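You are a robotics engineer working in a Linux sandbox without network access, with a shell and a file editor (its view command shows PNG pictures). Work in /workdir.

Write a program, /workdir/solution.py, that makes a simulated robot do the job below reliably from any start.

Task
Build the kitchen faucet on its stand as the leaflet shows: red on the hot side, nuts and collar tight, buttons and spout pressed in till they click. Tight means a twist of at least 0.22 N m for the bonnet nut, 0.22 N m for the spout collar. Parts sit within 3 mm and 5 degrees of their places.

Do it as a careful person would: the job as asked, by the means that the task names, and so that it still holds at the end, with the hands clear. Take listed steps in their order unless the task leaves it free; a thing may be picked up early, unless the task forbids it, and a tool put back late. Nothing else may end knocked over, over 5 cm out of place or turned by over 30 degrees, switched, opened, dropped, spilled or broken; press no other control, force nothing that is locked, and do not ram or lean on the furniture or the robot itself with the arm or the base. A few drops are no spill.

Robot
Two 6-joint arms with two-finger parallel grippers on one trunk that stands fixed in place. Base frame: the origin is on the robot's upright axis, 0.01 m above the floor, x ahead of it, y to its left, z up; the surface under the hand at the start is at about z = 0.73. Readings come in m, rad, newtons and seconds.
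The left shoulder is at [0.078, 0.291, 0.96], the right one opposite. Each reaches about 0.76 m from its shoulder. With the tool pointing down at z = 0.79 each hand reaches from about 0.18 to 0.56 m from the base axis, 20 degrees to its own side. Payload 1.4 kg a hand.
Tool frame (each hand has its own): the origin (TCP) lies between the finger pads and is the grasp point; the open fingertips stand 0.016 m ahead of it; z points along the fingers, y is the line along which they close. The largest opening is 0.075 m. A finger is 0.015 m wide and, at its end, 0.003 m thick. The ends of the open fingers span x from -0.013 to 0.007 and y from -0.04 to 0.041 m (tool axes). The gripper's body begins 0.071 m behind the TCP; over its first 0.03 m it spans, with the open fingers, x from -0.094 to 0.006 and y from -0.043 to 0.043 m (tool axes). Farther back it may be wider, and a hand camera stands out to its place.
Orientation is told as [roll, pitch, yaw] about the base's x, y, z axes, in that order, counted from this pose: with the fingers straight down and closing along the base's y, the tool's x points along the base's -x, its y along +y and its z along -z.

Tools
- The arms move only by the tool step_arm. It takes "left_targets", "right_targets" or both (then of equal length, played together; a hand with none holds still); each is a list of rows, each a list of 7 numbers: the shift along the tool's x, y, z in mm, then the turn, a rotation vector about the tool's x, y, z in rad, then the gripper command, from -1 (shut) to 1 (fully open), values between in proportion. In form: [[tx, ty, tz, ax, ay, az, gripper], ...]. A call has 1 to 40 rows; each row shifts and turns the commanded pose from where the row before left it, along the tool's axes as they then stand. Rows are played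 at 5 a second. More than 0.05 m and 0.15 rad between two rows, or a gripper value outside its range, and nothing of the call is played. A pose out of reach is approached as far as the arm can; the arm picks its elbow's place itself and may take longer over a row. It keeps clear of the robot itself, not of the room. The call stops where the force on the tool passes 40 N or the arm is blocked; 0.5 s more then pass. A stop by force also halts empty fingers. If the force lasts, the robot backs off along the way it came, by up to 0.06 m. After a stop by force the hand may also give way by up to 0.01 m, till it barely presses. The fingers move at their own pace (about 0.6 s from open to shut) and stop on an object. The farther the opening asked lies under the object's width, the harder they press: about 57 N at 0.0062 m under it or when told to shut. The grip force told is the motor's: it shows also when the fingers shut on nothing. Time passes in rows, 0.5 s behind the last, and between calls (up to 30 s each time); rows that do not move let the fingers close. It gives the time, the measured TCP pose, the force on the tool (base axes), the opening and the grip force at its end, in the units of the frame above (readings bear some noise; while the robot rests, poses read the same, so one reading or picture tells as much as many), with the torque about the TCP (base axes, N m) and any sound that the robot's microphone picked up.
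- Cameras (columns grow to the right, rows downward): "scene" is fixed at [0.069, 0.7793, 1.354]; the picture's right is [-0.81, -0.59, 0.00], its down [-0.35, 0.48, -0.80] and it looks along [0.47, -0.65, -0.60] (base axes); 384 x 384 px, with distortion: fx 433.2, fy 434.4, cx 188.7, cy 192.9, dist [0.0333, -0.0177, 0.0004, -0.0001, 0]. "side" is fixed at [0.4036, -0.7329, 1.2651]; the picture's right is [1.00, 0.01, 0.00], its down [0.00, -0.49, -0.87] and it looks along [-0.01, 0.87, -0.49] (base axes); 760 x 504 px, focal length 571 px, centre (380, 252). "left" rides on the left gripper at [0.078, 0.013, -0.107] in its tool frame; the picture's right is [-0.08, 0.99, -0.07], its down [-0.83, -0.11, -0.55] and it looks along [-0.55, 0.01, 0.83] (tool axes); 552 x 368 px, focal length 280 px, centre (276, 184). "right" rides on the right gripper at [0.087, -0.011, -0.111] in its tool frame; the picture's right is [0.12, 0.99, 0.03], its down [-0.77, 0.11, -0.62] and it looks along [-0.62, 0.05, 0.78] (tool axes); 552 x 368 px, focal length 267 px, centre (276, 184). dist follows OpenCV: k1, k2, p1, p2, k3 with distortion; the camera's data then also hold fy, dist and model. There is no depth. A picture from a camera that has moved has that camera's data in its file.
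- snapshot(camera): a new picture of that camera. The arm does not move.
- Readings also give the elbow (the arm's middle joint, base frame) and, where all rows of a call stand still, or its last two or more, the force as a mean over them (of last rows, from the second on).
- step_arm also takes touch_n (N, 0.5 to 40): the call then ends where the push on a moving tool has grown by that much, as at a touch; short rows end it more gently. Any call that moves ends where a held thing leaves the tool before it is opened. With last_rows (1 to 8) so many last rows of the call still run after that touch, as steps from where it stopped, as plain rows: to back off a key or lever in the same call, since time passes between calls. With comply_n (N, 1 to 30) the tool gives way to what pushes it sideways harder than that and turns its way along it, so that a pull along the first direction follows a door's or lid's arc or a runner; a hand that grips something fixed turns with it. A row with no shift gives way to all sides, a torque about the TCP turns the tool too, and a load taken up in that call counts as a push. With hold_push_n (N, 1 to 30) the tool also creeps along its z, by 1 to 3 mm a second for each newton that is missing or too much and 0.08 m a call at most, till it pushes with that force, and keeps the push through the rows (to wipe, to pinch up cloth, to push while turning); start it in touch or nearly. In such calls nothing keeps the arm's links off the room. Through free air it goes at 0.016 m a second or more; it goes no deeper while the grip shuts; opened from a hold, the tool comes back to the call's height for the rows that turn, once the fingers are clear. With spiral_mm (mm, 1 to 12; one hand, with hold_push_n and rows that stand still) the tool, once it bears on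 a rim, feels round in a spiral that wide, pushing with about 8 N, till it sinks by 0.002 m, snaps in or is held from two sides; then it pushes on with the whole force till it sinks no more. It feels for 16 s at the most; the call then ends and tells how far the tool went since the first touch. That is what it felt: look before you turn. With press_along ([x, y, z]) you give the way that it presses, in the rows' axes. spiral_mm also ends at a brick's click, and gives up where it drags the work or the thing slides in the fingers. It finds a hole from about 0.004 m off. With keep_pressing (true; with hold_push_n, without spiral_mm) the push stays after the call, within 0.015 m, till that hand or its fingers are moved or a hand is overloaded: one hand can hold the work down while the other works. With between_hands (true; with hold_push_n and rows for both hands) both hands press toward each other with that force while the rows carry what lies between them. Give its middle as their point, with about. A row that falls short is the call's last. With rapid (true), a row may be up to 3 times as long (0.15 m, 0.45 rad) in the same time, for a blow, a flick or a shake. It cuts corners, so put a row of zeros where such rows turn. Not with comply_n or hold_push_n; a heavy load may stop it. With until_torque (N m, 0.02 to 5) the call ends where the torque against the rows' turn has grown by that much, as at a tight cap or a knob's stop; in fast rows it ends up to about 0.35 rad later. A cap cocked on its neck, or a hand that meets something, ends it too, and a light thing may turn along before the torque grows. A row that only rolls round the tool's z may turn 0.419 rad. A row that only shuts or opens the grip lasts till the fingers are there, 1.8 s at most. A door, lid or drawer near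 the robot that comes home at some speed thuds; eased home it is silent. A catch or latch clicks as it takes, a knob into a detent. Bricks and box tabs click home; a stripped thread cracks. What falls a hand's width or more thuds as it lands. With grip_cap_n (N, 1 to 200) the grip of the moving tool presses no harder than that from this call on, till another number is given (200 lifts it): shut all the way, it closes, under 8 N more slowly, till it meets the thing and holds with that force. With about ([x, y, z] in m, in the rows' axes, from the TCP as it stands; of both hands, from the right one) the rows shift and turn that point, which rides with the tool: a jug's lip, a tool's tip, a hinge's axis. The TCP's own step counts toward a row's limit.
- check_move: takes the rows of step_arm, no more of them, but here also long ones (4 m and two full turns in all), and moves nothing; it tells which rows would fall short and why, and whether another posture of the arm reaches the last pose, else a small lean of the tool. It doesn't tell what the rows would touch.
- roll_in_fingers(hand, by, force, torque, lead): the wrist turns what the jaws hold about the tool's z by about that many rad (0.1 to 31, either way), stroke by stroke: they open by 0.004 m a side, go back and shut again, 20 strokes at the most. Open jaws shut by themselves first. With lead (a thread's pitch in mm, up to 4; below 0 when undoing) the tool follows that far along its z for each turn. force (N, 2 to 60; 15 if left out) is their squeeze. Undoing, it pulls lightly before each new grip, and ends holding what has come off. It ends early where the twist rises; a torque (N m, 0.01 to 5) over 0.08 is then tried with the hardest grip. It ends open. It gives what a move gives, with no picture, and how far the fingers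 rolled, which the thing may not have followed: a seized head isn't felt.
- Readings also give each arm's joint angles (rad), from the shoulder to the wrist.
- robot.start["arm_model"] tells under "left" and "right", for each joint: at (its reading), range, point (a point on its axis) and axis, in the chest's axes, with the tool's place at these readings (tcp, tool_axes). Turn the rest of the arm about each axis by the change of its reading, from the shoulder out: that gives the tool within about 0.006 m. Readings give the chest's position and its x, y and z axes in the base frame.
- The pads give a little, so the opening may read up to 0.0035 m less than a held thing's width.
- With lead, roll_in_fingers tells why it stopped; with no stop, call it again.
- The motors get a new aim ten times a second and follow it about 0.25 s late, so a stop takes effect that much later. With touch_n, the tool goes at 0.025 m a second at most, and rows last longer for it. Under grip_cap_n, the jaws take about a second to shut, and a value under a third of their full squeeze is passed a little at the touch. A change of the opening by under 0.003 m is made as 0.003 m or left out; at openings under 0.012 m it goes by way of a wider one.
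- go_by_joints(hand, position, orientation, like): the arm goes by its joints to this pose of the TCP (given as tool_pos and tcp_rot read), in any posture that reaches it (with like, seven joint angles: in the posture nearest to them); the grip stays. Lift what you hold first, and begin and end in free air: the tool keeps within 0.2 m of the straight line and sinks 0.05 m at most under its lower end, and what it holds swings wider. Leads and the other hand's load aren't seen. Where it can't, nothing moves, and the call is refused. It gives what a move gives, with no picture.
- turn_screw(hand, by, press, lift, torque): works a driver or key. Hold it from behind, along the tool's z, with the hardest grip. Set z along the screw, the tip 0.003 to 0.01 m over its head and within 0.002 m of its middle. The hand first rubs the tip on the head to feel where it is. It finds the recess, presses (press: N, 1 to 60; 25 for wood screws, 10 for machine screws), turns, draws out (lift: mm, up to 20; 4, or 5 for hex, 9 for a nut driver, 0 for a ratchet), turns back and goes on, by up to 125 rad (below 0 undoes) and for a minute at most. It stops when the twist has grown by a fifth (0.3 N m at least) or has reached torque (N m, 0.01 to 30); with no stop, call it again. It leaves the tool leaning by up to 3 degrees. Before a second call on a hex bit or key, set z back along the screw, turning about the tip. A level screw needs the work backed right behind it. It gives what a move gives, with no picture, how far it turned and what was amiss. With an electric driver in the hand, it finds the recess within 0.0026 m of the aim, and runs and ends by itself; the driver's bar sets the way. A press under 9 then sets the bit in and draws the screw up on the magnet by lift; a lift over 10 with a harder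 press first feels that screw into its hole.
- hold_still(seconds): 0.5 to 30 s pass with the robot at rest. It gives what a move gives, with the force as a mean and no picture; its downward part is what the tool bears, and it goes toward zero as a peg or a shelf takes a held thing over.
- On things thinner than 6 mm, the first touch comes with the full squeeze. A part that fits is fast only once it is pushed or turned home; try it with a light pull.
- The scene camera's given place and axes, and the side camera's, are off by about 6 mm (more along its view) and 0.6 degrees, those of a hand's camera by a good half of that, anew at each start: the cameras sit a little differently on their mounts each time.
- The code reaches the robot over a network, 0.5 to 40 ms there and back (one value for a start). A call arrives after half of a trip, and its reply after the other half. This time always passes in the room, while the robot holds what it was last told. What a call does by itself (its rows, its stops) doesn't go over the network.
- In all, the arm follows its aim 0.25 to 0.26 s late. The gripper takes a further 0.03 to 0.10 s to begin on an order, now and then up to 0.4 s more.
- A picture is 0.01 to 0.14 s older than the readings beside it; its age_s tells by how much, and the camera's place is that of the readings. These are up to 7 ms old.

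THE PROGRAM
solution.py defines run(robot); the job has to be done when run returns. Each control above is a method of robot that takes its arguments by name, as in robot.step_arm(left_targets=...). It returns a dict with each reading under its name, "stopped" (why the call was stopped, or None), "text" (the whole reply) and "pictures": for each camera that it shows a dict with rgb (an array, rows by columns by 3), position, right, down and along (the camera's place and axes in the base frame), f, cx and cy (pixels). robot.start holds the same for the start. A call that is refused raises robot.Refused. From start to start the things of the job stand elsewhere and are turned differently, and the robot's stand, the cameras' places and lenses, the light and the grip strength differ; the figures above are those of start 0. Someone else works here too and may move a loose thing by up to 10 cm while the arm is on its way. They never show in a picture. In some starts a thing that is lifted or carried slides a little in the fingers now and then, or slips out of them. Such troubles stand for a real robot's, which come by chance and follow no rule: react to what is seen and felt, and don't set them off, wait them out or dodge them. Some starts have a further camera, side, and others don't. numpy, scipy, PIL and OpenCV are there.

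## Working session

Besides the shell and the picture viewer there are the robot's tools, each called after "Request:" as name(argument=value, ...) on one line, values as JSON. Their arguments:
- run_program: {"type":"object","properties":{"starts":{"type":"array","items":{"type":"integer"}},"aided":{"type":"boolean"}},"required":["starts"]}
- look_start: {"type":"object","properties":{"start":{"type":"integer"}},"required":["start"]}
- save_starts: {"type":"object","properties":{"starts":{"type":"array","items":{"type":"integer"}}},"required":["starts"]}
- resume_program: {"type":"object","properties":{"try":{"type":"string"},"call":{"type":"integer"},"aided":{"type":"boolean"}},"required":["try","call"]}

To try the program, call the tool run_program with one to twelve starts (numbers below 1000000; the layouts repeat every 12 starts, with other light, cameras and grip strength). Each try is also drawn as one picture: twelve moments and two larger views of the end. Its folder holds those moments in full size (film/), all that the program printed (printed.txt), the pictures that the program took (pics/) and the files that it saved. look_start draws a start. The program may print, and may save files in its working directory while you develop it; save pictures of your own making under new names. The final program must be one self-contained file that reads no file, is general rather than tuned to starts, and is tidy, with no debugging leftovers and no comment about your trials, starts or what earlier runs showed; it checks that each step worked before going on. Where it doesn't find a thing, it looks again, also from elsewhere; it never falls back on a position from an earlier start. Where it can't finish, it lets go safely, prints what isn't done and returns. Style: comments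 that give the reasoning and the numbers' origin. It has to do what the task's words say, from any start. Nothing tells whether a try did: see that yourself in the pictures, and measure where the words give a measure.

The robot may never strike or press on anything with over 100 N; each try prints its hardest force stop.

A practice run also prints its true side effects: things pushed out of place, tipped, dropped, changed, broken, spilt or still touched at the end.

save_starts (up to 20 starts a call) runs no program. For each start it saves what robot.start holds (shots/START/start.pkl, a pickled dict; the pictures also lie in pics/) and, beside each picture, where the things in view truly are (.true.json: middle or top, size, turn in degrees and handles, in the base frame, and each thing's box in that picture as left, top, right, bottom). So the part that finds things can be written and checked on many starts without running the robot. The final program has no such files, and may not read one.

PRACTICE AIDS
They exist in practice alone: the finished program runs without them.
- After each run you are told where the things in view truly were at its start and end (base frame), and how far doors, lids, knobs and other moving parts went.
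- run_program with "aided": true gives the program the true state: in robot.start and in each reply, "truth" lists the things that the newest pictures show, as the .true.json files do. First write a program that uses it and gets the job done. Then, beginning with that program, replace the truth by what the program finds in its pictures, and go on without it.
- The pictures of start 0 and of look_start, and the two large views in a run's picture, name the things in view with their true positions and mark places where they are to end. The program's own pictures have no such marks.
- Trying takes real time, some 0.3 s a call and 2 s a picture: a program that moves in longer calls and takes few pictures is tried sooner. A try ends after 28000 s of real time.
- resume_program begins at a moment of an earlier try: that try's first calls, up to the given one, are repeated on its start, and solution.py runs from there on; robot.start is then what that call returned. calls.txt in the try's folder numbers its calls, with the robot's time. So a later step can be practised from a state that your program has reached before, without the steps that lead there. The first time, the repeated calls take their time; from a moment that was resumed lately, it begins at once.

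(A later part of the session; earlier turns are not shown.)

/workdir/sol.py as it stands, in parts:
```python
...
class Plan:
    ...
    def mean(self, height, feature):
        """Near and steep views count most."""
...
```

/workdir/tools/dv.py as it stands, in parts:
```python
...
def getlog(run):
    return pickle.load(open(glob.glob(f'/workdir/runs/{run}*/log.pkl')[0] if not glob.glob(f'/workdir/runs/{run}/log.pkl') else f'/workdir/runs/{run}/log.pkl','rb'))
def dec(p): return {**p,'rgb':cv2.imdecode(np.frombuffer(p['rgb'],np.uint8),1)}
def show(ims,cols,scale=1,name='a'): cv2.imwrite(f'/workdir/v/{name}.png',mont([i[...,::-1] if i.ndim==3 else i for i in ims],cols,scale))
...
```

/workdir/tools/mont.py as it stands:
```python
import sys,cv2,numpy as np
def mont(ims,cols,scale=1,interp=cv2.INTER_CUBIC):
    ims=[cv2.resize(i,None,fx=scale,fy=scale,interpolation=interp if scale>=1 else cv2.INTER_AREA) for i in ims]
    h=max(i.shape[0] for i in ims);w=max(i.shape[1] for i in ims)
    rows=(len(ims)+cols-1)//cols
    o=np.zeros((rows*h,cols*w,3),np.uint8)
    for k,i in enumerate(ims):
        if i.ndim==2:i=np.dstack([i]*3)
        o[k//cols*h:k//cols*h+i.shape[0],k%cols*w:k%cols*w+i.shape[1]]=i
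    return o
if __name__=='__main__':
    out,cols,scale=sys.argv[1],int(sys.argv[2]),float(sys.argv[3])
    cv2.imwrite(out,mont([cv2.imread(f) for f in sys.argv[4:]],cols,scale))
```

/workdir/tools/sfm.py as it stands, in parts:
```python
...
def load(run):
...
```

View /workdir/v/a.png

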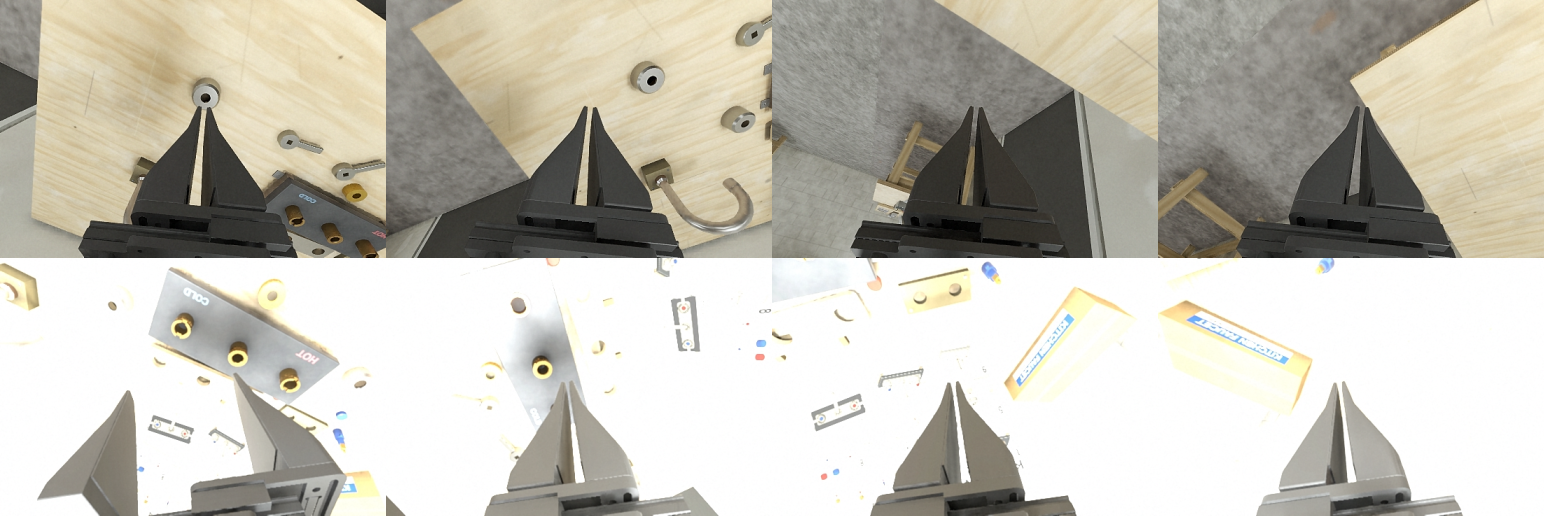

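```bash
cd /workdir && cat > /tmp/j.py <<'E'
from dv import *
L=getlog('038_start60')
idx=[i for i,e in enumerate(L) if e[0]=='snapshot' and e[1]['camera']=='left']
st=lambda im:(round(float(np.median(im))),round(float((im.min(axis=2)>248).mean()*100)))
print([(i,st(dec(L[i][2]['pictures']['left'])['rgb'])) for i in idx[:15]+idx[15::8]])
show([dec(L[0][2]['pictures'][c])['rgb'] for c in('left','right')]+[dec(L[i][2]['pictures']['left'])['rgb'] for i in idx[16::14][:6]],4,0.7)
import os
for f in sorted(glob.glob('runs/0[0-3]*/log.pkl')):
    r=f.split('/')[1]
    if r[:3] not in('008','031','033','036','038','029'):continue
    L=getlog(r);o=[]
    for c in('left','right'):
        ims=[dec(e[2]['pictures'][c])['rgb'] for e in L[:66] if e[0]=='snapshot' and e[1]['camera']==c]
        o.append((st(dec(L[0][2]['pictures'][c])['rgb']),st(np.vstack(ims[:8]))))
    print(r,*o)
E
./py /tmp/j.py
```

```text
[(36, (254, 59)), (38, (254, 61)), (40, (254, 63)), (42, (255, 77)), (44, (254, 69)), (46, (255, 74)), (48, (255, 76)), (50, (255, 78)), (52, (255, 77)), (54, (255, 75)), (56, (255, 82)), (58, (255, 86)), (60, (255, 81)), (62, (255, 82)), (64, (255, 83)), (68, (254, 65)), (93, (255, 76)), (130, (254, 59)), (156, (253, 49)), (182, (254, 53)), (222, (254, 60)), (257, (254, 60)), (293, (254, 62)), (339, (221, 45)), (387, (252, 46)), (412, (254, 54)), (447, (255, 80)), (473, (254, 66))]
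008_start0 ((162, 0), (161, 0)) ((177, 0), (173, 0))
008_start1 ((161, 0), (159, 0)) ((159, 0), (170, 0))
008_start10 ((129, 0), (131, 0)) ((125, 0), (148, 0))
008_start11 ((144, 0), (159, 0)) ((191, 0), (197, 0))
008_start2 ((128, 0), (138, 0)) ((143, 0), (138, 0))
008_start3 ((159, 0), (166, 0)) ((174, 0), (160, 0))
008_start4 ((159, 0), (139, 0)) ((177, 0), (171, 0))
008_start5 ((165, 0), (169, 0)) ((172, 0), (172, 0))
008_start6 ((178, 0), (166, 0)) ((206, 3), (216, 10))
008_start7 ((143, 0), (133, 0)) ((161, 0), (167, 0))
008_start8 ((172, 11), (206, 6)) ((189, 0), (170, 0))
008_start9 ((187, 0), (187, 0)) ((162, 0), (164, 0))
029_start0 ((162, 0), (160, 0)) ((177, 0), (175, 0))
029_start1 ((161, 0), (162, 0)) ((159, 0), (163, 0))
029_start10 ((129, 0), (134, 0)) ((125, 0), (146, 0))
029_start7 ((143, 0), (134, 0)) ((161, 0), (157, 0))
031_start26 ((153, 0), (170, 0)) ((199, 0), (207, 1))
031_start28 ((192, 0), (187, 0)) ((190, 0), (182, 0))
031_start32 ((118, 0), (124, 0)) ((171, 0), (162, 0))
031_start33 ((170, 0), (159, 0)) ((157, 0), (171, 0))
031_start35 ((168, 0), (183, 0)) ((166, 0), (154, 0))
033_start38 ((149, 0), (147, 0)) ((147, 0), (159, 0))
033_start43 ((143, 0), (150, 0)) ((169, 0), (158, 0))
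033_start44 ((145, 0), (158, 0)) ((141, 0), (145, 0))
033_start46 ((183, 0), (184, 0)) ((201, 0), (192, 0))
033_start47 ((182, 0), (170, 0)) ((160, 0), (149, 0))
036_start37 ((144, 0), (143, 0)) ((138, 0), (150, 0))
036_start41 ((189, 0), (181, 0)) ((182, 0), (181, 0))
036_start42 ((164, 0), (161, 0)) ((177, 0), (180, 0))
036_start56 ((122, 0), (142, 0)) ((121, 0), (119, 0))
036_start58 ((135, 0), (149, 0)) ((139, 0), (148, 0))
038_start60 ((254, 66), (254, 70)) ((154, 0), (165, 0))
038_start62 ((155, 0), (148, 0)) ((142, 0), (160, 1))
038_start63 ((145, 0), (143, 0)) ((121, 0), (138, 0))
038_start67 ((143, 0), (142, 0)) ((128, 0), (137, 0))
038_start71 ((132, 0), (141, 0)) ((120, 0), (127, 0))
```

View /workdir/v/a.png

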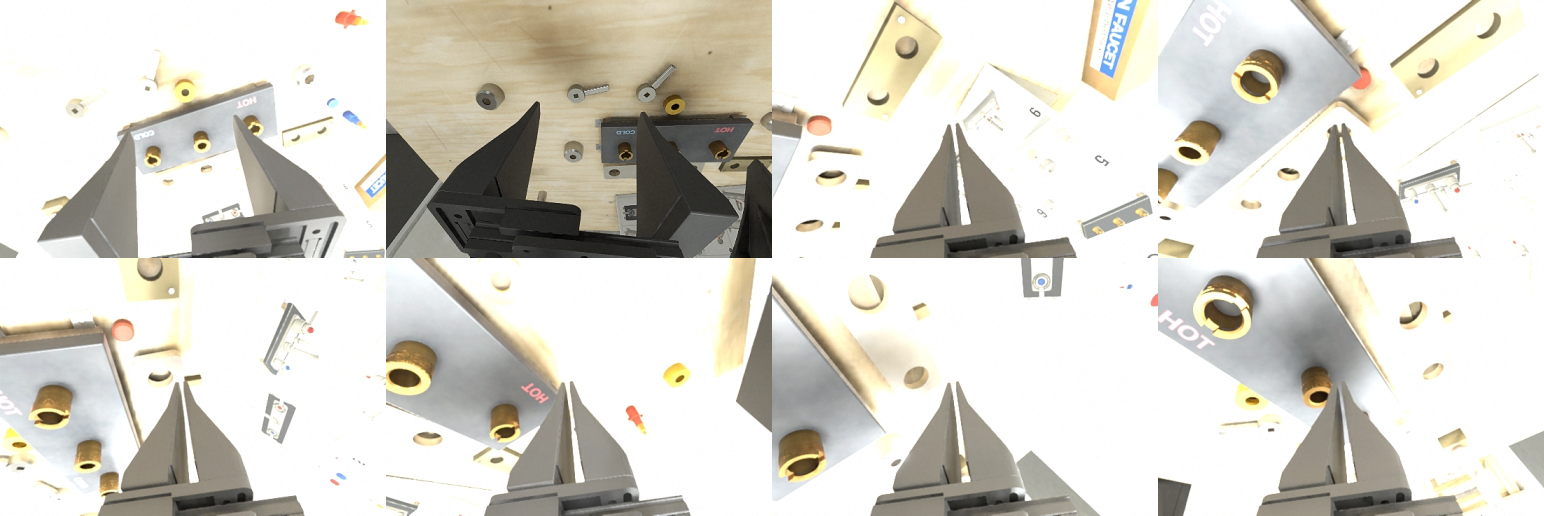

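Request:
save_starts(starts=[1008,1009,1010,1011,1012,1013,1014,1015,1016,1017,1018,1019,1020,1021,1022,1023,1024,1025,1026,1027])

```text
shots/1008: start.pkl, pics/000_scene.true.json, pics/000_right.true.json, pics/000_left.true.json, pics/000_side.true.json
shots/1009: start.pkl, pics/000_scene.true.json, pics/000_right.true.json, pics/000_left.true.json, pics/000_side.true.json
shots/1010: start.pkl, pics/000_scene.true.json, pics/000_right.true.json, pics/000_left.true.json, pics/000_side.true.json
shots/1011: start.pkl, pics/000_scene.true.json, pics/000_right.true.json, pics/000_left.true.json, pics/000_side.true.json
shots/1012: start.pkl, pics/000_scene.true.json, pics/000_right.true.json, pics/000_left.true.json, pics/000_side.true.json
shots/1013: start.pkl, pics/000_scene.true.json, pics/000_right.true.json, pics/000_left.true.json, pics/000_side.true.json
shots/1014: start.pkl, pics/000_scene.true.json, pics/000_right.true.json, pics/000_left.true.json, pics/000_side.true.json
shots/1015: start.pkl, pics/000_scene.true.json, pics/000_right.true.json, pics/000_left.true.json, pics/000_side.true.json
shots/1016: start.pkl, pics/000_scene.true.json, pics/000_right.true.json, pics/000_left.true.json, pics/000_side.true.json
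shots/1017: start.pkl, pics/000_scene.true.json, pics/000_right.true.json, pics/000_left.true.json, pics/000_side.true.json
shots/1018: start.pkl, pics/000_scene.true.json, pics/000_right.true.json, pics/000_left.true.json, pics/000_side.true.json
shots/1019: start.pkl, pics/000_scene.true.json, pics/000_right.true.json, pics/000_left.true.json, pics/000_side.true.json
shots/1020: start.pkl, pics/000_scene.true.json, pics/000_right.true.json, pics/000_left.true.json, pics/000_side.true.json
shots/1021: start.pkl, pics/000_scene.true.json, pics/000_right.true.json, pics/000_left.true.json, pics/000_side.true.json
shots/1022: start.pkl, pics/000_scene.true.json, pics/000_right.true.json, pics/000_left.true.json, pics/000_side.true.json
shots/1023: start.pkl, pics/000_scene.true.json, pics/000_right.true.json, pics/000_left.true.json, pics/000_side.true.json
shots/1024: start.pkl, pics/000_scene.true.json, pics/000_right.true.json, pics/000_left.true.json, pics/000_side.true.json
shots/1025: start.pkl, pics/000_scene.true.json, pics/000_right.true.json, pics/000_left.true.json, pics/000_side.true.json
shots/1026: start.pkl, pics/000_scene.true.json, pics/000_right.true.json, pics/000_left.true.json, pics/000_side.true.json
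shots/1027: start.pkl, pics/000_scene.true.json, pics/000_right.true.json, pics/000_left.true.json, pics/000_side.true.json
```

```bash
cd /workdir; cat > tools/expo.py <<'E'
from dv import *
R=[]
for f in glob.glob('shots/*/start.pkl'):
    d=pickle.load(open(f,'rb'));n=int(f.split('/')[1])
    for c in('left','right'):
        im=d['pictures'][c]['rgb'];R.append((round(float((im.min(axis=2)>248).mean()*100)),int(np.median(im)),n,c[0]))
print(len(R),'brightest',sorted(R)[::-1][:10]);print('darkest',sorted(R,key=lambda r:r[1])[:6])
E
./py tools/expo.py
```

```text
104 brightest [(11, 172, 8, 'l'), (3, 206, 6, 'r'), (0, 199, 1009, 'r'), (0, 194, 14, 'l'), (0, 192, 21, 'r'), (0, 191, 11, 'r'), (0, 189, 8, 'r'), (0, 187, 9, 'l'), (0, 182, 1021, 'r'), (0, 182, 24, 'l')]
darkest [(0, 115, 1016, 'l'), (0, 117, 1025, 'l'), (0, 118, 32, 'l'), (0, 121, 56, 'r'), (0, 122, 56, 'l'), (0, 123, 1025, 'r')]
```

```bash
cd /workdir && wc -l src/* && ls runs | tail -12
```

```text
    25 src/00_head.py
   125 src/10_kin.py
   213 src/20_arm.py
   149 src/30_shapes.py
    66 src/35_parts.py
    95 src/40_view.py
   215 src/50_fit.py
   116 src/55_calib.py
   357 src/60_find.py
   220 src/70_plan.py
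   180 src/75_move.py
   204 src/80_hand.py
   392 src/85_fitting.py
   206 src/90_job.py
  2563 total
035_start44
036_start37
036_start41
036_start42
036_start56
036_start58
037_start42
038_start60
038_start62
038_start63
038_start67
038_start71
```

```bash
cd /workdir && cat src/90_job.py src/80_hand.py
```

```text
# ---------------------------------------------------------------------------------------------
# The job
# ---------------------------------------------------------------------------------------------

# The leaflet's steps as (kind, colour, side), with +1 for the hot side.
STEPS = [("plate", None, 0), ("cartridge", "red", 1), ("cartridge", "blue", -1),
         ("nut", None, 1), ("nut", None, -1), ("collar", None, 0),
         ("bell", None, 1), ("bell", None, -1), ("lever", None, 1), ("lever", None, -1),
         ("button", "red", 1), ("button", "blue", -1), ("spout", None, 0)]
# A fit or a plan that has nothing to go on ends in one of the latter two.
FAILURES = (Trouble, ValueError, IndexError)
MOST_FAILURES = 8  # at one step


def survey(arms):
    """Calibrates the arms and finds the things; each one found improves the calibration."""
    try:
        scene = Scene(arms, sweep(arms, 0))
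    except Trouble as trouble:
        print(f"Looking again, since {trouble}.")
        scene = Scene(arms, sweep(arms, 3))
    for _ in range(2):
        scene.find(scene.views)
        scene.adjust()
    scene.find_tall_things()
    seek_out(scene, scene.views, TABLE_AREA, 6)
    del scene.wanted["strip", None]  # only wanted as a look-alike of the parts
    scene.things += [under for thing in scene.things for under in scene.support(thing)]
    scene.find_tall_things()
    scene.find_table_spots()
    return scene


def locate(seat):
    """The part for a seat. One that got lost is sought on the seat, where it was last, and
    then everywhere."""
    def seek_on_seat():
        with suppress(Trouble):
            seat.inspect(1)
            scene.things.append(seat.part)

    scene, views = seat.scene, []
    lost = scene.last_seen.get(seat.name)
    if seat.begun and seat.name in scene.missing:
        seat.begun = False
        seek_on_seat()
    if lost and seat.name in scene.missing:
        seek_out(scene, views, lost.place[:2] + [[-0.18], [0.18]], 3)
    if seat.name in scene.missing:
        seek_out(scene, views, TABLE_AREA, 8)
    if seat.part and seat.name in scene.missing:
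        seek_on_seat()
    parts = [thing for thing in scene.things if thing.name == seat.name]
    if not parts:
        raise Trouble(f"the {seat.name[0]} is not to be found")
    return max(parts, key=lambda part: (seat.bears(part),
                                        seat.side * scene.stand.local(part.place)[1]))


AWKWARD = 5  # the cost from which on it may pay to move a part before it is fitted


def make_way(scene, cost_now, limit):
    """Turns the spout in its block if that brings some cost under a limit."""
    best = (limit, None)
    for spout in [thing for thing in scene.things if thing.kind == "spout"]:
        stands = spout.pose
        for turn in np.radians([45, -45, 70, -70, 25, -25]):
            spout.pose = goal = stands @ spin(2, turn)
            then = cost_now(best[0])
            spout.pose = stands
            if then < best[0]:
                cost, arm, grip = plan_carry(scene, spout, stands, goal, 0, False, True, 80)
                best = min(best, (then + cost / 4, arm, spout, grip, turn), key=FIRST)
    if best[1]:
        dbg('MAKE WAY', round(best[0], 1), best[1].side, round(np.degrees(best[3].tilt)), np.degrees(best[4]))
        swivel(scene, *best[1:])
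    return bool(best[1])


def set_free(scene, part):
    """Makes room round a part that is hard to take. False if there is no need or no way."""
    cost = min(ease_of(scene, part, part.pose), 40)
    if cost < AWKWARD + 2:
        return False
    if make_way(scene, lambda limit: ease_of(scene, part, part.pose, limit), cost - 4):
        return True
    if part.kind in ("cartridge", "plate"):  # the one would topple, the other leave its rest
        return False
    then, arm, tool, shift = plan_slide(scene, part, cost - 4)
    if not arm:
        return cost > 20 and make_way(scene, lambda limit: plan_slide(scene, part, limit)[0], cost - 4)
    dbg('FREE', round(then, 1), arm.side, round(np.degrees(np.arccos(-tool[2, 2]))), shift * 1000, bend_of(inverse(arm.base, tool)).round(2))
    slide(scene, arm, part, tool, shift)
    return True


def relay(seat, part, cost):
    """Moves a part to a place from which either hand can fit it at less than that cost."""
    scene = seat.scene
    nearest = [min(scene.arms, key=lambda arm: norm(arm.foot - place))
               for place in (part.place, seat.pose[:3, 3])]
    for place in free_places(scene, part, nearest, 3):
        first, arm, grip = plan_carry(scene, part, part.pose, place, 0.03, False)
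        if arm:
            there = best_turn(scene, arm, part, place, grip, 0.03, False)[1] @ inv(grip.tool)
            second = plan_carry(scene, part, there, seat.pose, seat.rise)[0]
            if first + second < cost - 2.5:
                dbg('RELAY', place[:2, 3] * 1000, arm.side, round(np.degrees(grip.tilt)), round(first, 1), round(second, 1))
                pick_up(scene, arm, part, grip)
                set_down(scene, arm, place)
                return True
    return False


def take(seat):
    """Gets the seat's part into a hand, on or over the seat. Returns the arm, or nothing if
    the part was only brought nearer."""
    scene, fine = seat.scene, seat.name[0] != "spout"  # the spout is turned once it stands
    for arm in scene.arms:
        if arm.load:
            sight_grip(arm)
            break
    else:
        part = seat.part = locate(seat)
        rise, fine = (0.01, True) if seat.bears(part) else (seat.rise, fine)

        def plan(limit):
            return plan_carry(scene, part, part.pose, seat.pose, rise, fine, limit=limit)

        cost, arm, grip = plan(60)
        dbg('PART', part, round(cost, 1), arm and (arm.side, round(np.degrees(grip.tilt))))
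        if cost > AWKWARD and part.kind == "spout":
            if make_way(scene, lambda limit: plan(limit)[0], min(cost, 40) - 4):
                return None
        elif cost > AWKWARD and not seat.bears(part):
            if set_free(scene, part) or relay(seat, part, cost):
                return None
        if not arm:
            raise Trouble(f"no hand can take the {part} where it is")
        if seat.bears(part):
            grasp(scene, arm, part, grip)
            return arm
        pick_up(scene, arm, part, grip)
    hover(scene, arm, seat.pose, seat.rise, fine)
    return arm


def recover(seat, keep_hold):
    """After a failed step: draws the hands clear and notes if the part's place is unknown.
    A part that is not to be kept in the hand is set down."""
    scene = seat.scene
    for arm in scene.arms:
        if arm.load and arm.width > 2 * MM:
            arm.follow([raised(arm, arm.q, seat.rise * t) for t in (0.25, 0.5, 0.75, 1)], pace=0.4)
            if keep_hold and arm.holds:
                return
            for place in free_places(scene, arm.load, [arm], 1):
                set_down(scene, arm, place)
        elif not arm.parked:
            let_go(arm)
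    if seat.part and seat.part not in scene.things:
        scene.lose(seat.part)


def install(seat):
    scene, failures = seat.scene, 0
    for _ in range(12):
        try:
            arm = take(seat)
            if arm:
                Fitting(seat, arm).finish()
                if seat.is_filled():
                    return
        except FAILURES as trouble:
            failures += 1
            dbg('TROUBLE', trouble if isinstance(trouble, Trouble) else traceback.format_exc())
            if failures == MOST_FAILURES:
                raise
            with suppress(*FAILURES):
                recover(seat, keep_hold=failures % 2 or seat.name[0] == "spout")
    raise Trouble("it does not go home")


def run(robot):
    arms, seat, done = [Arm(robot, side) for side in ("left", "right")], None, 0
    try:
        scene = survey(arms)
        hot = scene.hot_side()
        for kind, colour, side in STEPS:
            seat = Seat(scene, kind, colour, side * hot)
            dbg(keep(scene, n=done, hot=hot))
            install(seat)
            done += 1
    except FAILURES as trouble:
        left = ", ".join(f"{colour or ''} {kind}".strip() for kind, colour, _ in STEPS[done:])
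        print(f"Stopped, since {trouble}. Not fitted: {left}.")
        if seat:
            with suppress(*FAILURES):
                recover(seat, keep_hold=False)
    else:
        print("The faucet is built.")
    for arm in arms if seat else ():
        with suppress(*FAILURES):
            travel(scene, arm, arm.parking)

# ---------------------------------------------------------------------------------------------
# Taking parts and fitting them
# ---------------------------------------------------------------------------------------------

def gauge(sideways, height, lean, yaw):
    """Takes a miss (shift, turn) to shares of the mm and degrees that are allowed."""
    return inv(np.sqrt(spread(sideways, height, lean, yaw)))


def within(gauge, miss):
    return np.abs(gauge @ miss).max() < 1


def steer(arm, point, miss, gauge):
    """Nudges those joints that promise to leave least of a miss at a point; each joint that
    moves adds its scatter."""
    J, miss, options = gauge @ jacobian(arm.base, arm.q, point), gauge @ miss, []
    for used in list(product((0, 1), repeat=6))[1:]:
        A = J * used
        change = np.linalg.solve(A.T @ A + np.eye(6) / 0.1 ** 2, A.T @ miss)
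        scatter = norm(A.T) * (0.7 * SCATTER + 0.1 * np.abs(change))
        options.append((norm(np.r_[A @ change - miss, scatter]), change))
    arm.nudge(min(options, key=FIRST)[1])


def settle(arm, goal, gauge, tries=8):
    """Corrects by the readings until the tool is at a pose."""
    for _ in range(tries):
        miss = gap(arm.tool, goal)
        if within(gauge, miss):
            break
        steer(arm, goal[:3, 3], miss, gauge)


def slipping(tool, part, shift, turn, roll):
    """The covariance of a held part's pose: between the pads it can only slide and swivel
    (by so many mm and degrees), or roll about its own axis."""
    x, y, z = tool[:3, :3].T
    modes = np.array([np.r_[x * shift * MM, 0, 0, 0], np.r_[z * shift * MM, 0, 0, 0],
                      carried(part.place - tool[:3, 3]) @ np.r_[0, 0, 0, y * np.radians(turn)],
                      np.r_[0, 0, 0, part.pose[:3, 2] * np.radians(roll)]])
    droop = 0.3 + 12 * abs((part.place - tool[:3, 3]) @ y)  # a part held by its end
    return modes.T @ modes + spread(0.4, 1.5 * droop, droop, droop)


def sight_loose(scene, arm, part, doubt):
    """Looks at a part on the table and puts it where it is seen."""
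    view, seen = arm.look(), part.at(pose(part.place, UP * yaw_of(part.pose)))
    others = [thing for thing in scene.things if thing is not part]
    merit = fit_loose(seen, [view], spread(doubt, 2, 0.3 + (part.kind == "spout"), doubt), others)
    dbg('  loose', part, f'{merit:.2f}', gap(part.pose, seen.pose) * 1000); note(view, seen)
    if merit < 0.85 * LEAST_MERIT[part.kind]:
        scene.lose(part)
        raise Trouble(f"the {part} is not where it was")
    change, part.pose = gap(part.pose, seen.pose), seen.pose
    if abs(change[5]) > 0.4:
        raise Trouble(f"the {part} is turned another way")


def sight_held(arm, view, others):
    """Finds the held part in a view, where it was in the fingers or where it has slid to."""
    part, hold, tips = arm.load, arm.hold, pose(0.7 * FINGERTIP[0])
    part.pose = view.tool @ hold
    merit = best = fit(part, [view], slipping(view.tool, part, 0.7, 0.4, 1.5), others)
    for swivel in np.arange(-4, 5) * 0.15 if merit < 0.85 * LEAST_MERIT[part.kind] else [0]:
        slid = part.at(view.tool @ tips @ spin(1, swivel) @ inv(tips) @ hold)
        merit_slid = fit(slid, [view], slipping(view.tool, slid, 3, 4, 5), others)
        if merit_slid - 0.06 - 0.1 * abs(swivel) > best:
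            dbg('  SLID', f'{merit:.2f} {merit_slid:.2f}', gap(part.pose, slid.pose) * 1000)
            merit, best = merit_slid, merit_slid - 0.06 - 0.1 * abs(swivel)
            part.pose, arm.hold = slid.pose, inv(view.tool) @ slid.pose
    return merit


def sight_grip(arm, others=()):
    """Finds out how the load really lies in the fingers."""
    view, part = arm.look(), arm.load
    part.pose = view.tool @ arm.hold
    merit = fit(part, [view], slipping(view.tool, part, 1.2, 0.7, 5), others)
    dbg('  held', f'{merit:.2f}', gap(arm.hold, inv(view.tool) @ part.pose) * 1000); note(view, part)
    arm.hold = inv(view.tool) @ part.pose


def grasp(scene, arm, part, grip):
    """Shuts the fingers on a part where it stands."""
    tool, opening = best_turn(scene, arm, part, part.pose, grip, draw_out(scene, part))[1:]
    planned = inv(grip.tool)
    part.pose, arm.grip = tool @ planned, grip

    def short_by(distance):
        return grip.backed(part.pose @ grip.tool, distance)

    scene.failed_tools.append(tool)  # until it has worked
    arm.set_grip(opening, wait=False)
    travel(scene, arm, backed(arm, inverse(arm.base, tool), 0.045))
    sight_loose(scene, arm, part, 4)
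    arm.follow(arm.line(short_by(0.025)))
    settle(arm, short_by(0.025), gauge(2.5, 8, 2, 2), 4)
    arm.follow(arm.line(short_by(3 * MM)))
    for _ in range(4):
        settle(arm, short_by(0), gauge(1.5, 1.5, 1.5, 1.5), 5)
        sight_loose(scene, arm, part, 2)
        miss = gap(arm.tool, short_by(0))
        dbg('  pick miss', miss * 1000)
        if within(gauge(2, 2, 2, 4), miss):
            break
    if not within(gauge(5, 5, 5, 10), miss):
        raise Trouble(f"the hand does not get to the {part}")
    hold = inv(arm.tool) @ part.pose
    scene.things.remove(part)
    arm.set_grip(0, grip_cap_n=200)
    dbg('  width', arm.width, grip.width)
    if abs(arm.width - grip.width) > 5 * MM:
        raise Trouble(f"the fingers shut to {arm.width / MM:.0f} mm on the {part}")
    # The pads centre the part and set it square to themselves.
    arm.hold = moved(planned, gap(planned, hold) * [1, 0, 1, 0, 1, 0])
    arm.load, arm.load_width = part, arm.width
    scene.failed_tools.pop()


def pick_up(scene, arm, part, grip):
    grasp(scene, arm, part, grip)
    arm.follow(arm.line(lifted(arm.tool, draw_out(scene, part))), pace=0.3)
    sight_grip(arm)


def hover(scene, arm, goal, rise, exact):
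    """Carries the load to so far over a pose; returns the tool's pose down there."""
    tool = best_turn(scene, arm, arm.load, goal, arm.grip, rise, exact)[1]
    if tool is not None:
        tool = tool @ inv(arm.grip.tool) @ inv(arm.hold)
    if tool is None or arm.slack(inverse(arm.base, lifted(tool, rise))) < -0.05:
        raise Trouble(f"the {arm.side} hand cannot bring the {arm.load} there")
    travel(scene, arm, inverse(arm.base, lifted(tool, rise)))
    return tool


def set_down(scene, arm, goal):
    """Lowers the load to a place, and 5 mm more, by which the heights may be off."""
    part, tool = arm.load, hover(scene, arm, goal, 0.03, False)
    arm.follow(arm.line(lifted(tool, 10 * MM)), pace=0.5)
    settle(arm, lifted(tool, 10 * MM), gauge(3, 6, 1.5, 1.5), 4)
    arm.follow(arm.line(lifted(arm.tool, tool[2, 3] - arm.tool[2, 3] - 5 * MM)), pace=0.1)
    there = arm.tool @ arm.hold
    part.pose = pose([*there[:2, 3], goal[2, 3]], UP * yaw_of(there))
    let_go(arm)
    scene.things.append(part)


def backed(arm, q, distance):
    """A posture with the open hand that far back on its way to a grip."""
    if arm.grip and arm.grip.away[2] == -1:
        back = inverse(arm.base, arm.grip.backed(forward(arm.base, q), distance))
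        if arm.slack(back) > 0:
            return back
    return raised(arm, q, distance)


def let_go(arm):
    """Opens the fingers and draws them away."""
    arm.load = None
    arm.relax()
    arm.set_grip(arm.width + 0.014)
    arm.follow([backed(arm, arm.q, far) for far in np.linspace(0, 0.04, 5)[1:]], pace=0.5)


def slide(scene, arm, part, tool, shift):
    """Presses the shut fingertips on a part and draws it over the table. They go a little
    behind its middle, or it would tip over its leading edge."""
    to_tool = tool[:3, 3] - part.place - 3.5 * MM * unit(shift)

    def over(height):
        return pose(part.place + to_tool - tool[:3, 3] + UP * height) @ tool

    arm.grip = None
    arm.set_grip(0, wait=False)
    travel(scene, arm, raised(arm, inverse(arm.base, tool), 0.035))
    for doubt in (4, 2, 2):
        sight_loose(scene, arm, part, doubt)
        if doubt > 2:
            arm.follow(arm.line(over(7 * MM)))
        settle(arm, over(4 * MM), gauge(1.5, 3, 3, 3), 4)
    goal = over(-2 * MM)
    press = arm.effort(arm.q, -UP * 4)
    arm.follow(arm.line(goal), pace=0.1, lead=press)
    arm.follow(arm.line(pose(shift) @ goal), pace=0.08, lead=press + arm.effort(arm.q, 2 * unit(shift)))
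    slid = (arm.tool - goal)[:3, 3] * [1, 1, 0]
    arm.follow([raised(arm, arm.q, height) for height in (0.01, 0.02, 0.03)], pace=0.5)
    part.pose = pose(slid) @ part.pose
    dbg('SLIDE', shift * 1000, slid * 1000)
    sight_loose(scene, arm, part, 5)


def swivel(scene, arm, spout, grip, turn):
    """Turns the spout where it stands."""
    place = spout.place
    grasp(scene, arm, spout, grip)
    upright = pose((arm.tool @ arm.hold)[:3, 3])
    arm.follow([q for q in inverse(arm.base, upright @ spin(2, np.linspace(0, turn, 9)[1:])
                                   @ inv(upright) @ arm.tool) if arm.slack(q) > -0.1], pace=0.4)
    spout.pose = pose(place, UP * yaw_of(arm.tool @ arm.hold))
    scene.things.append(spout)
    let_go(arm)
```

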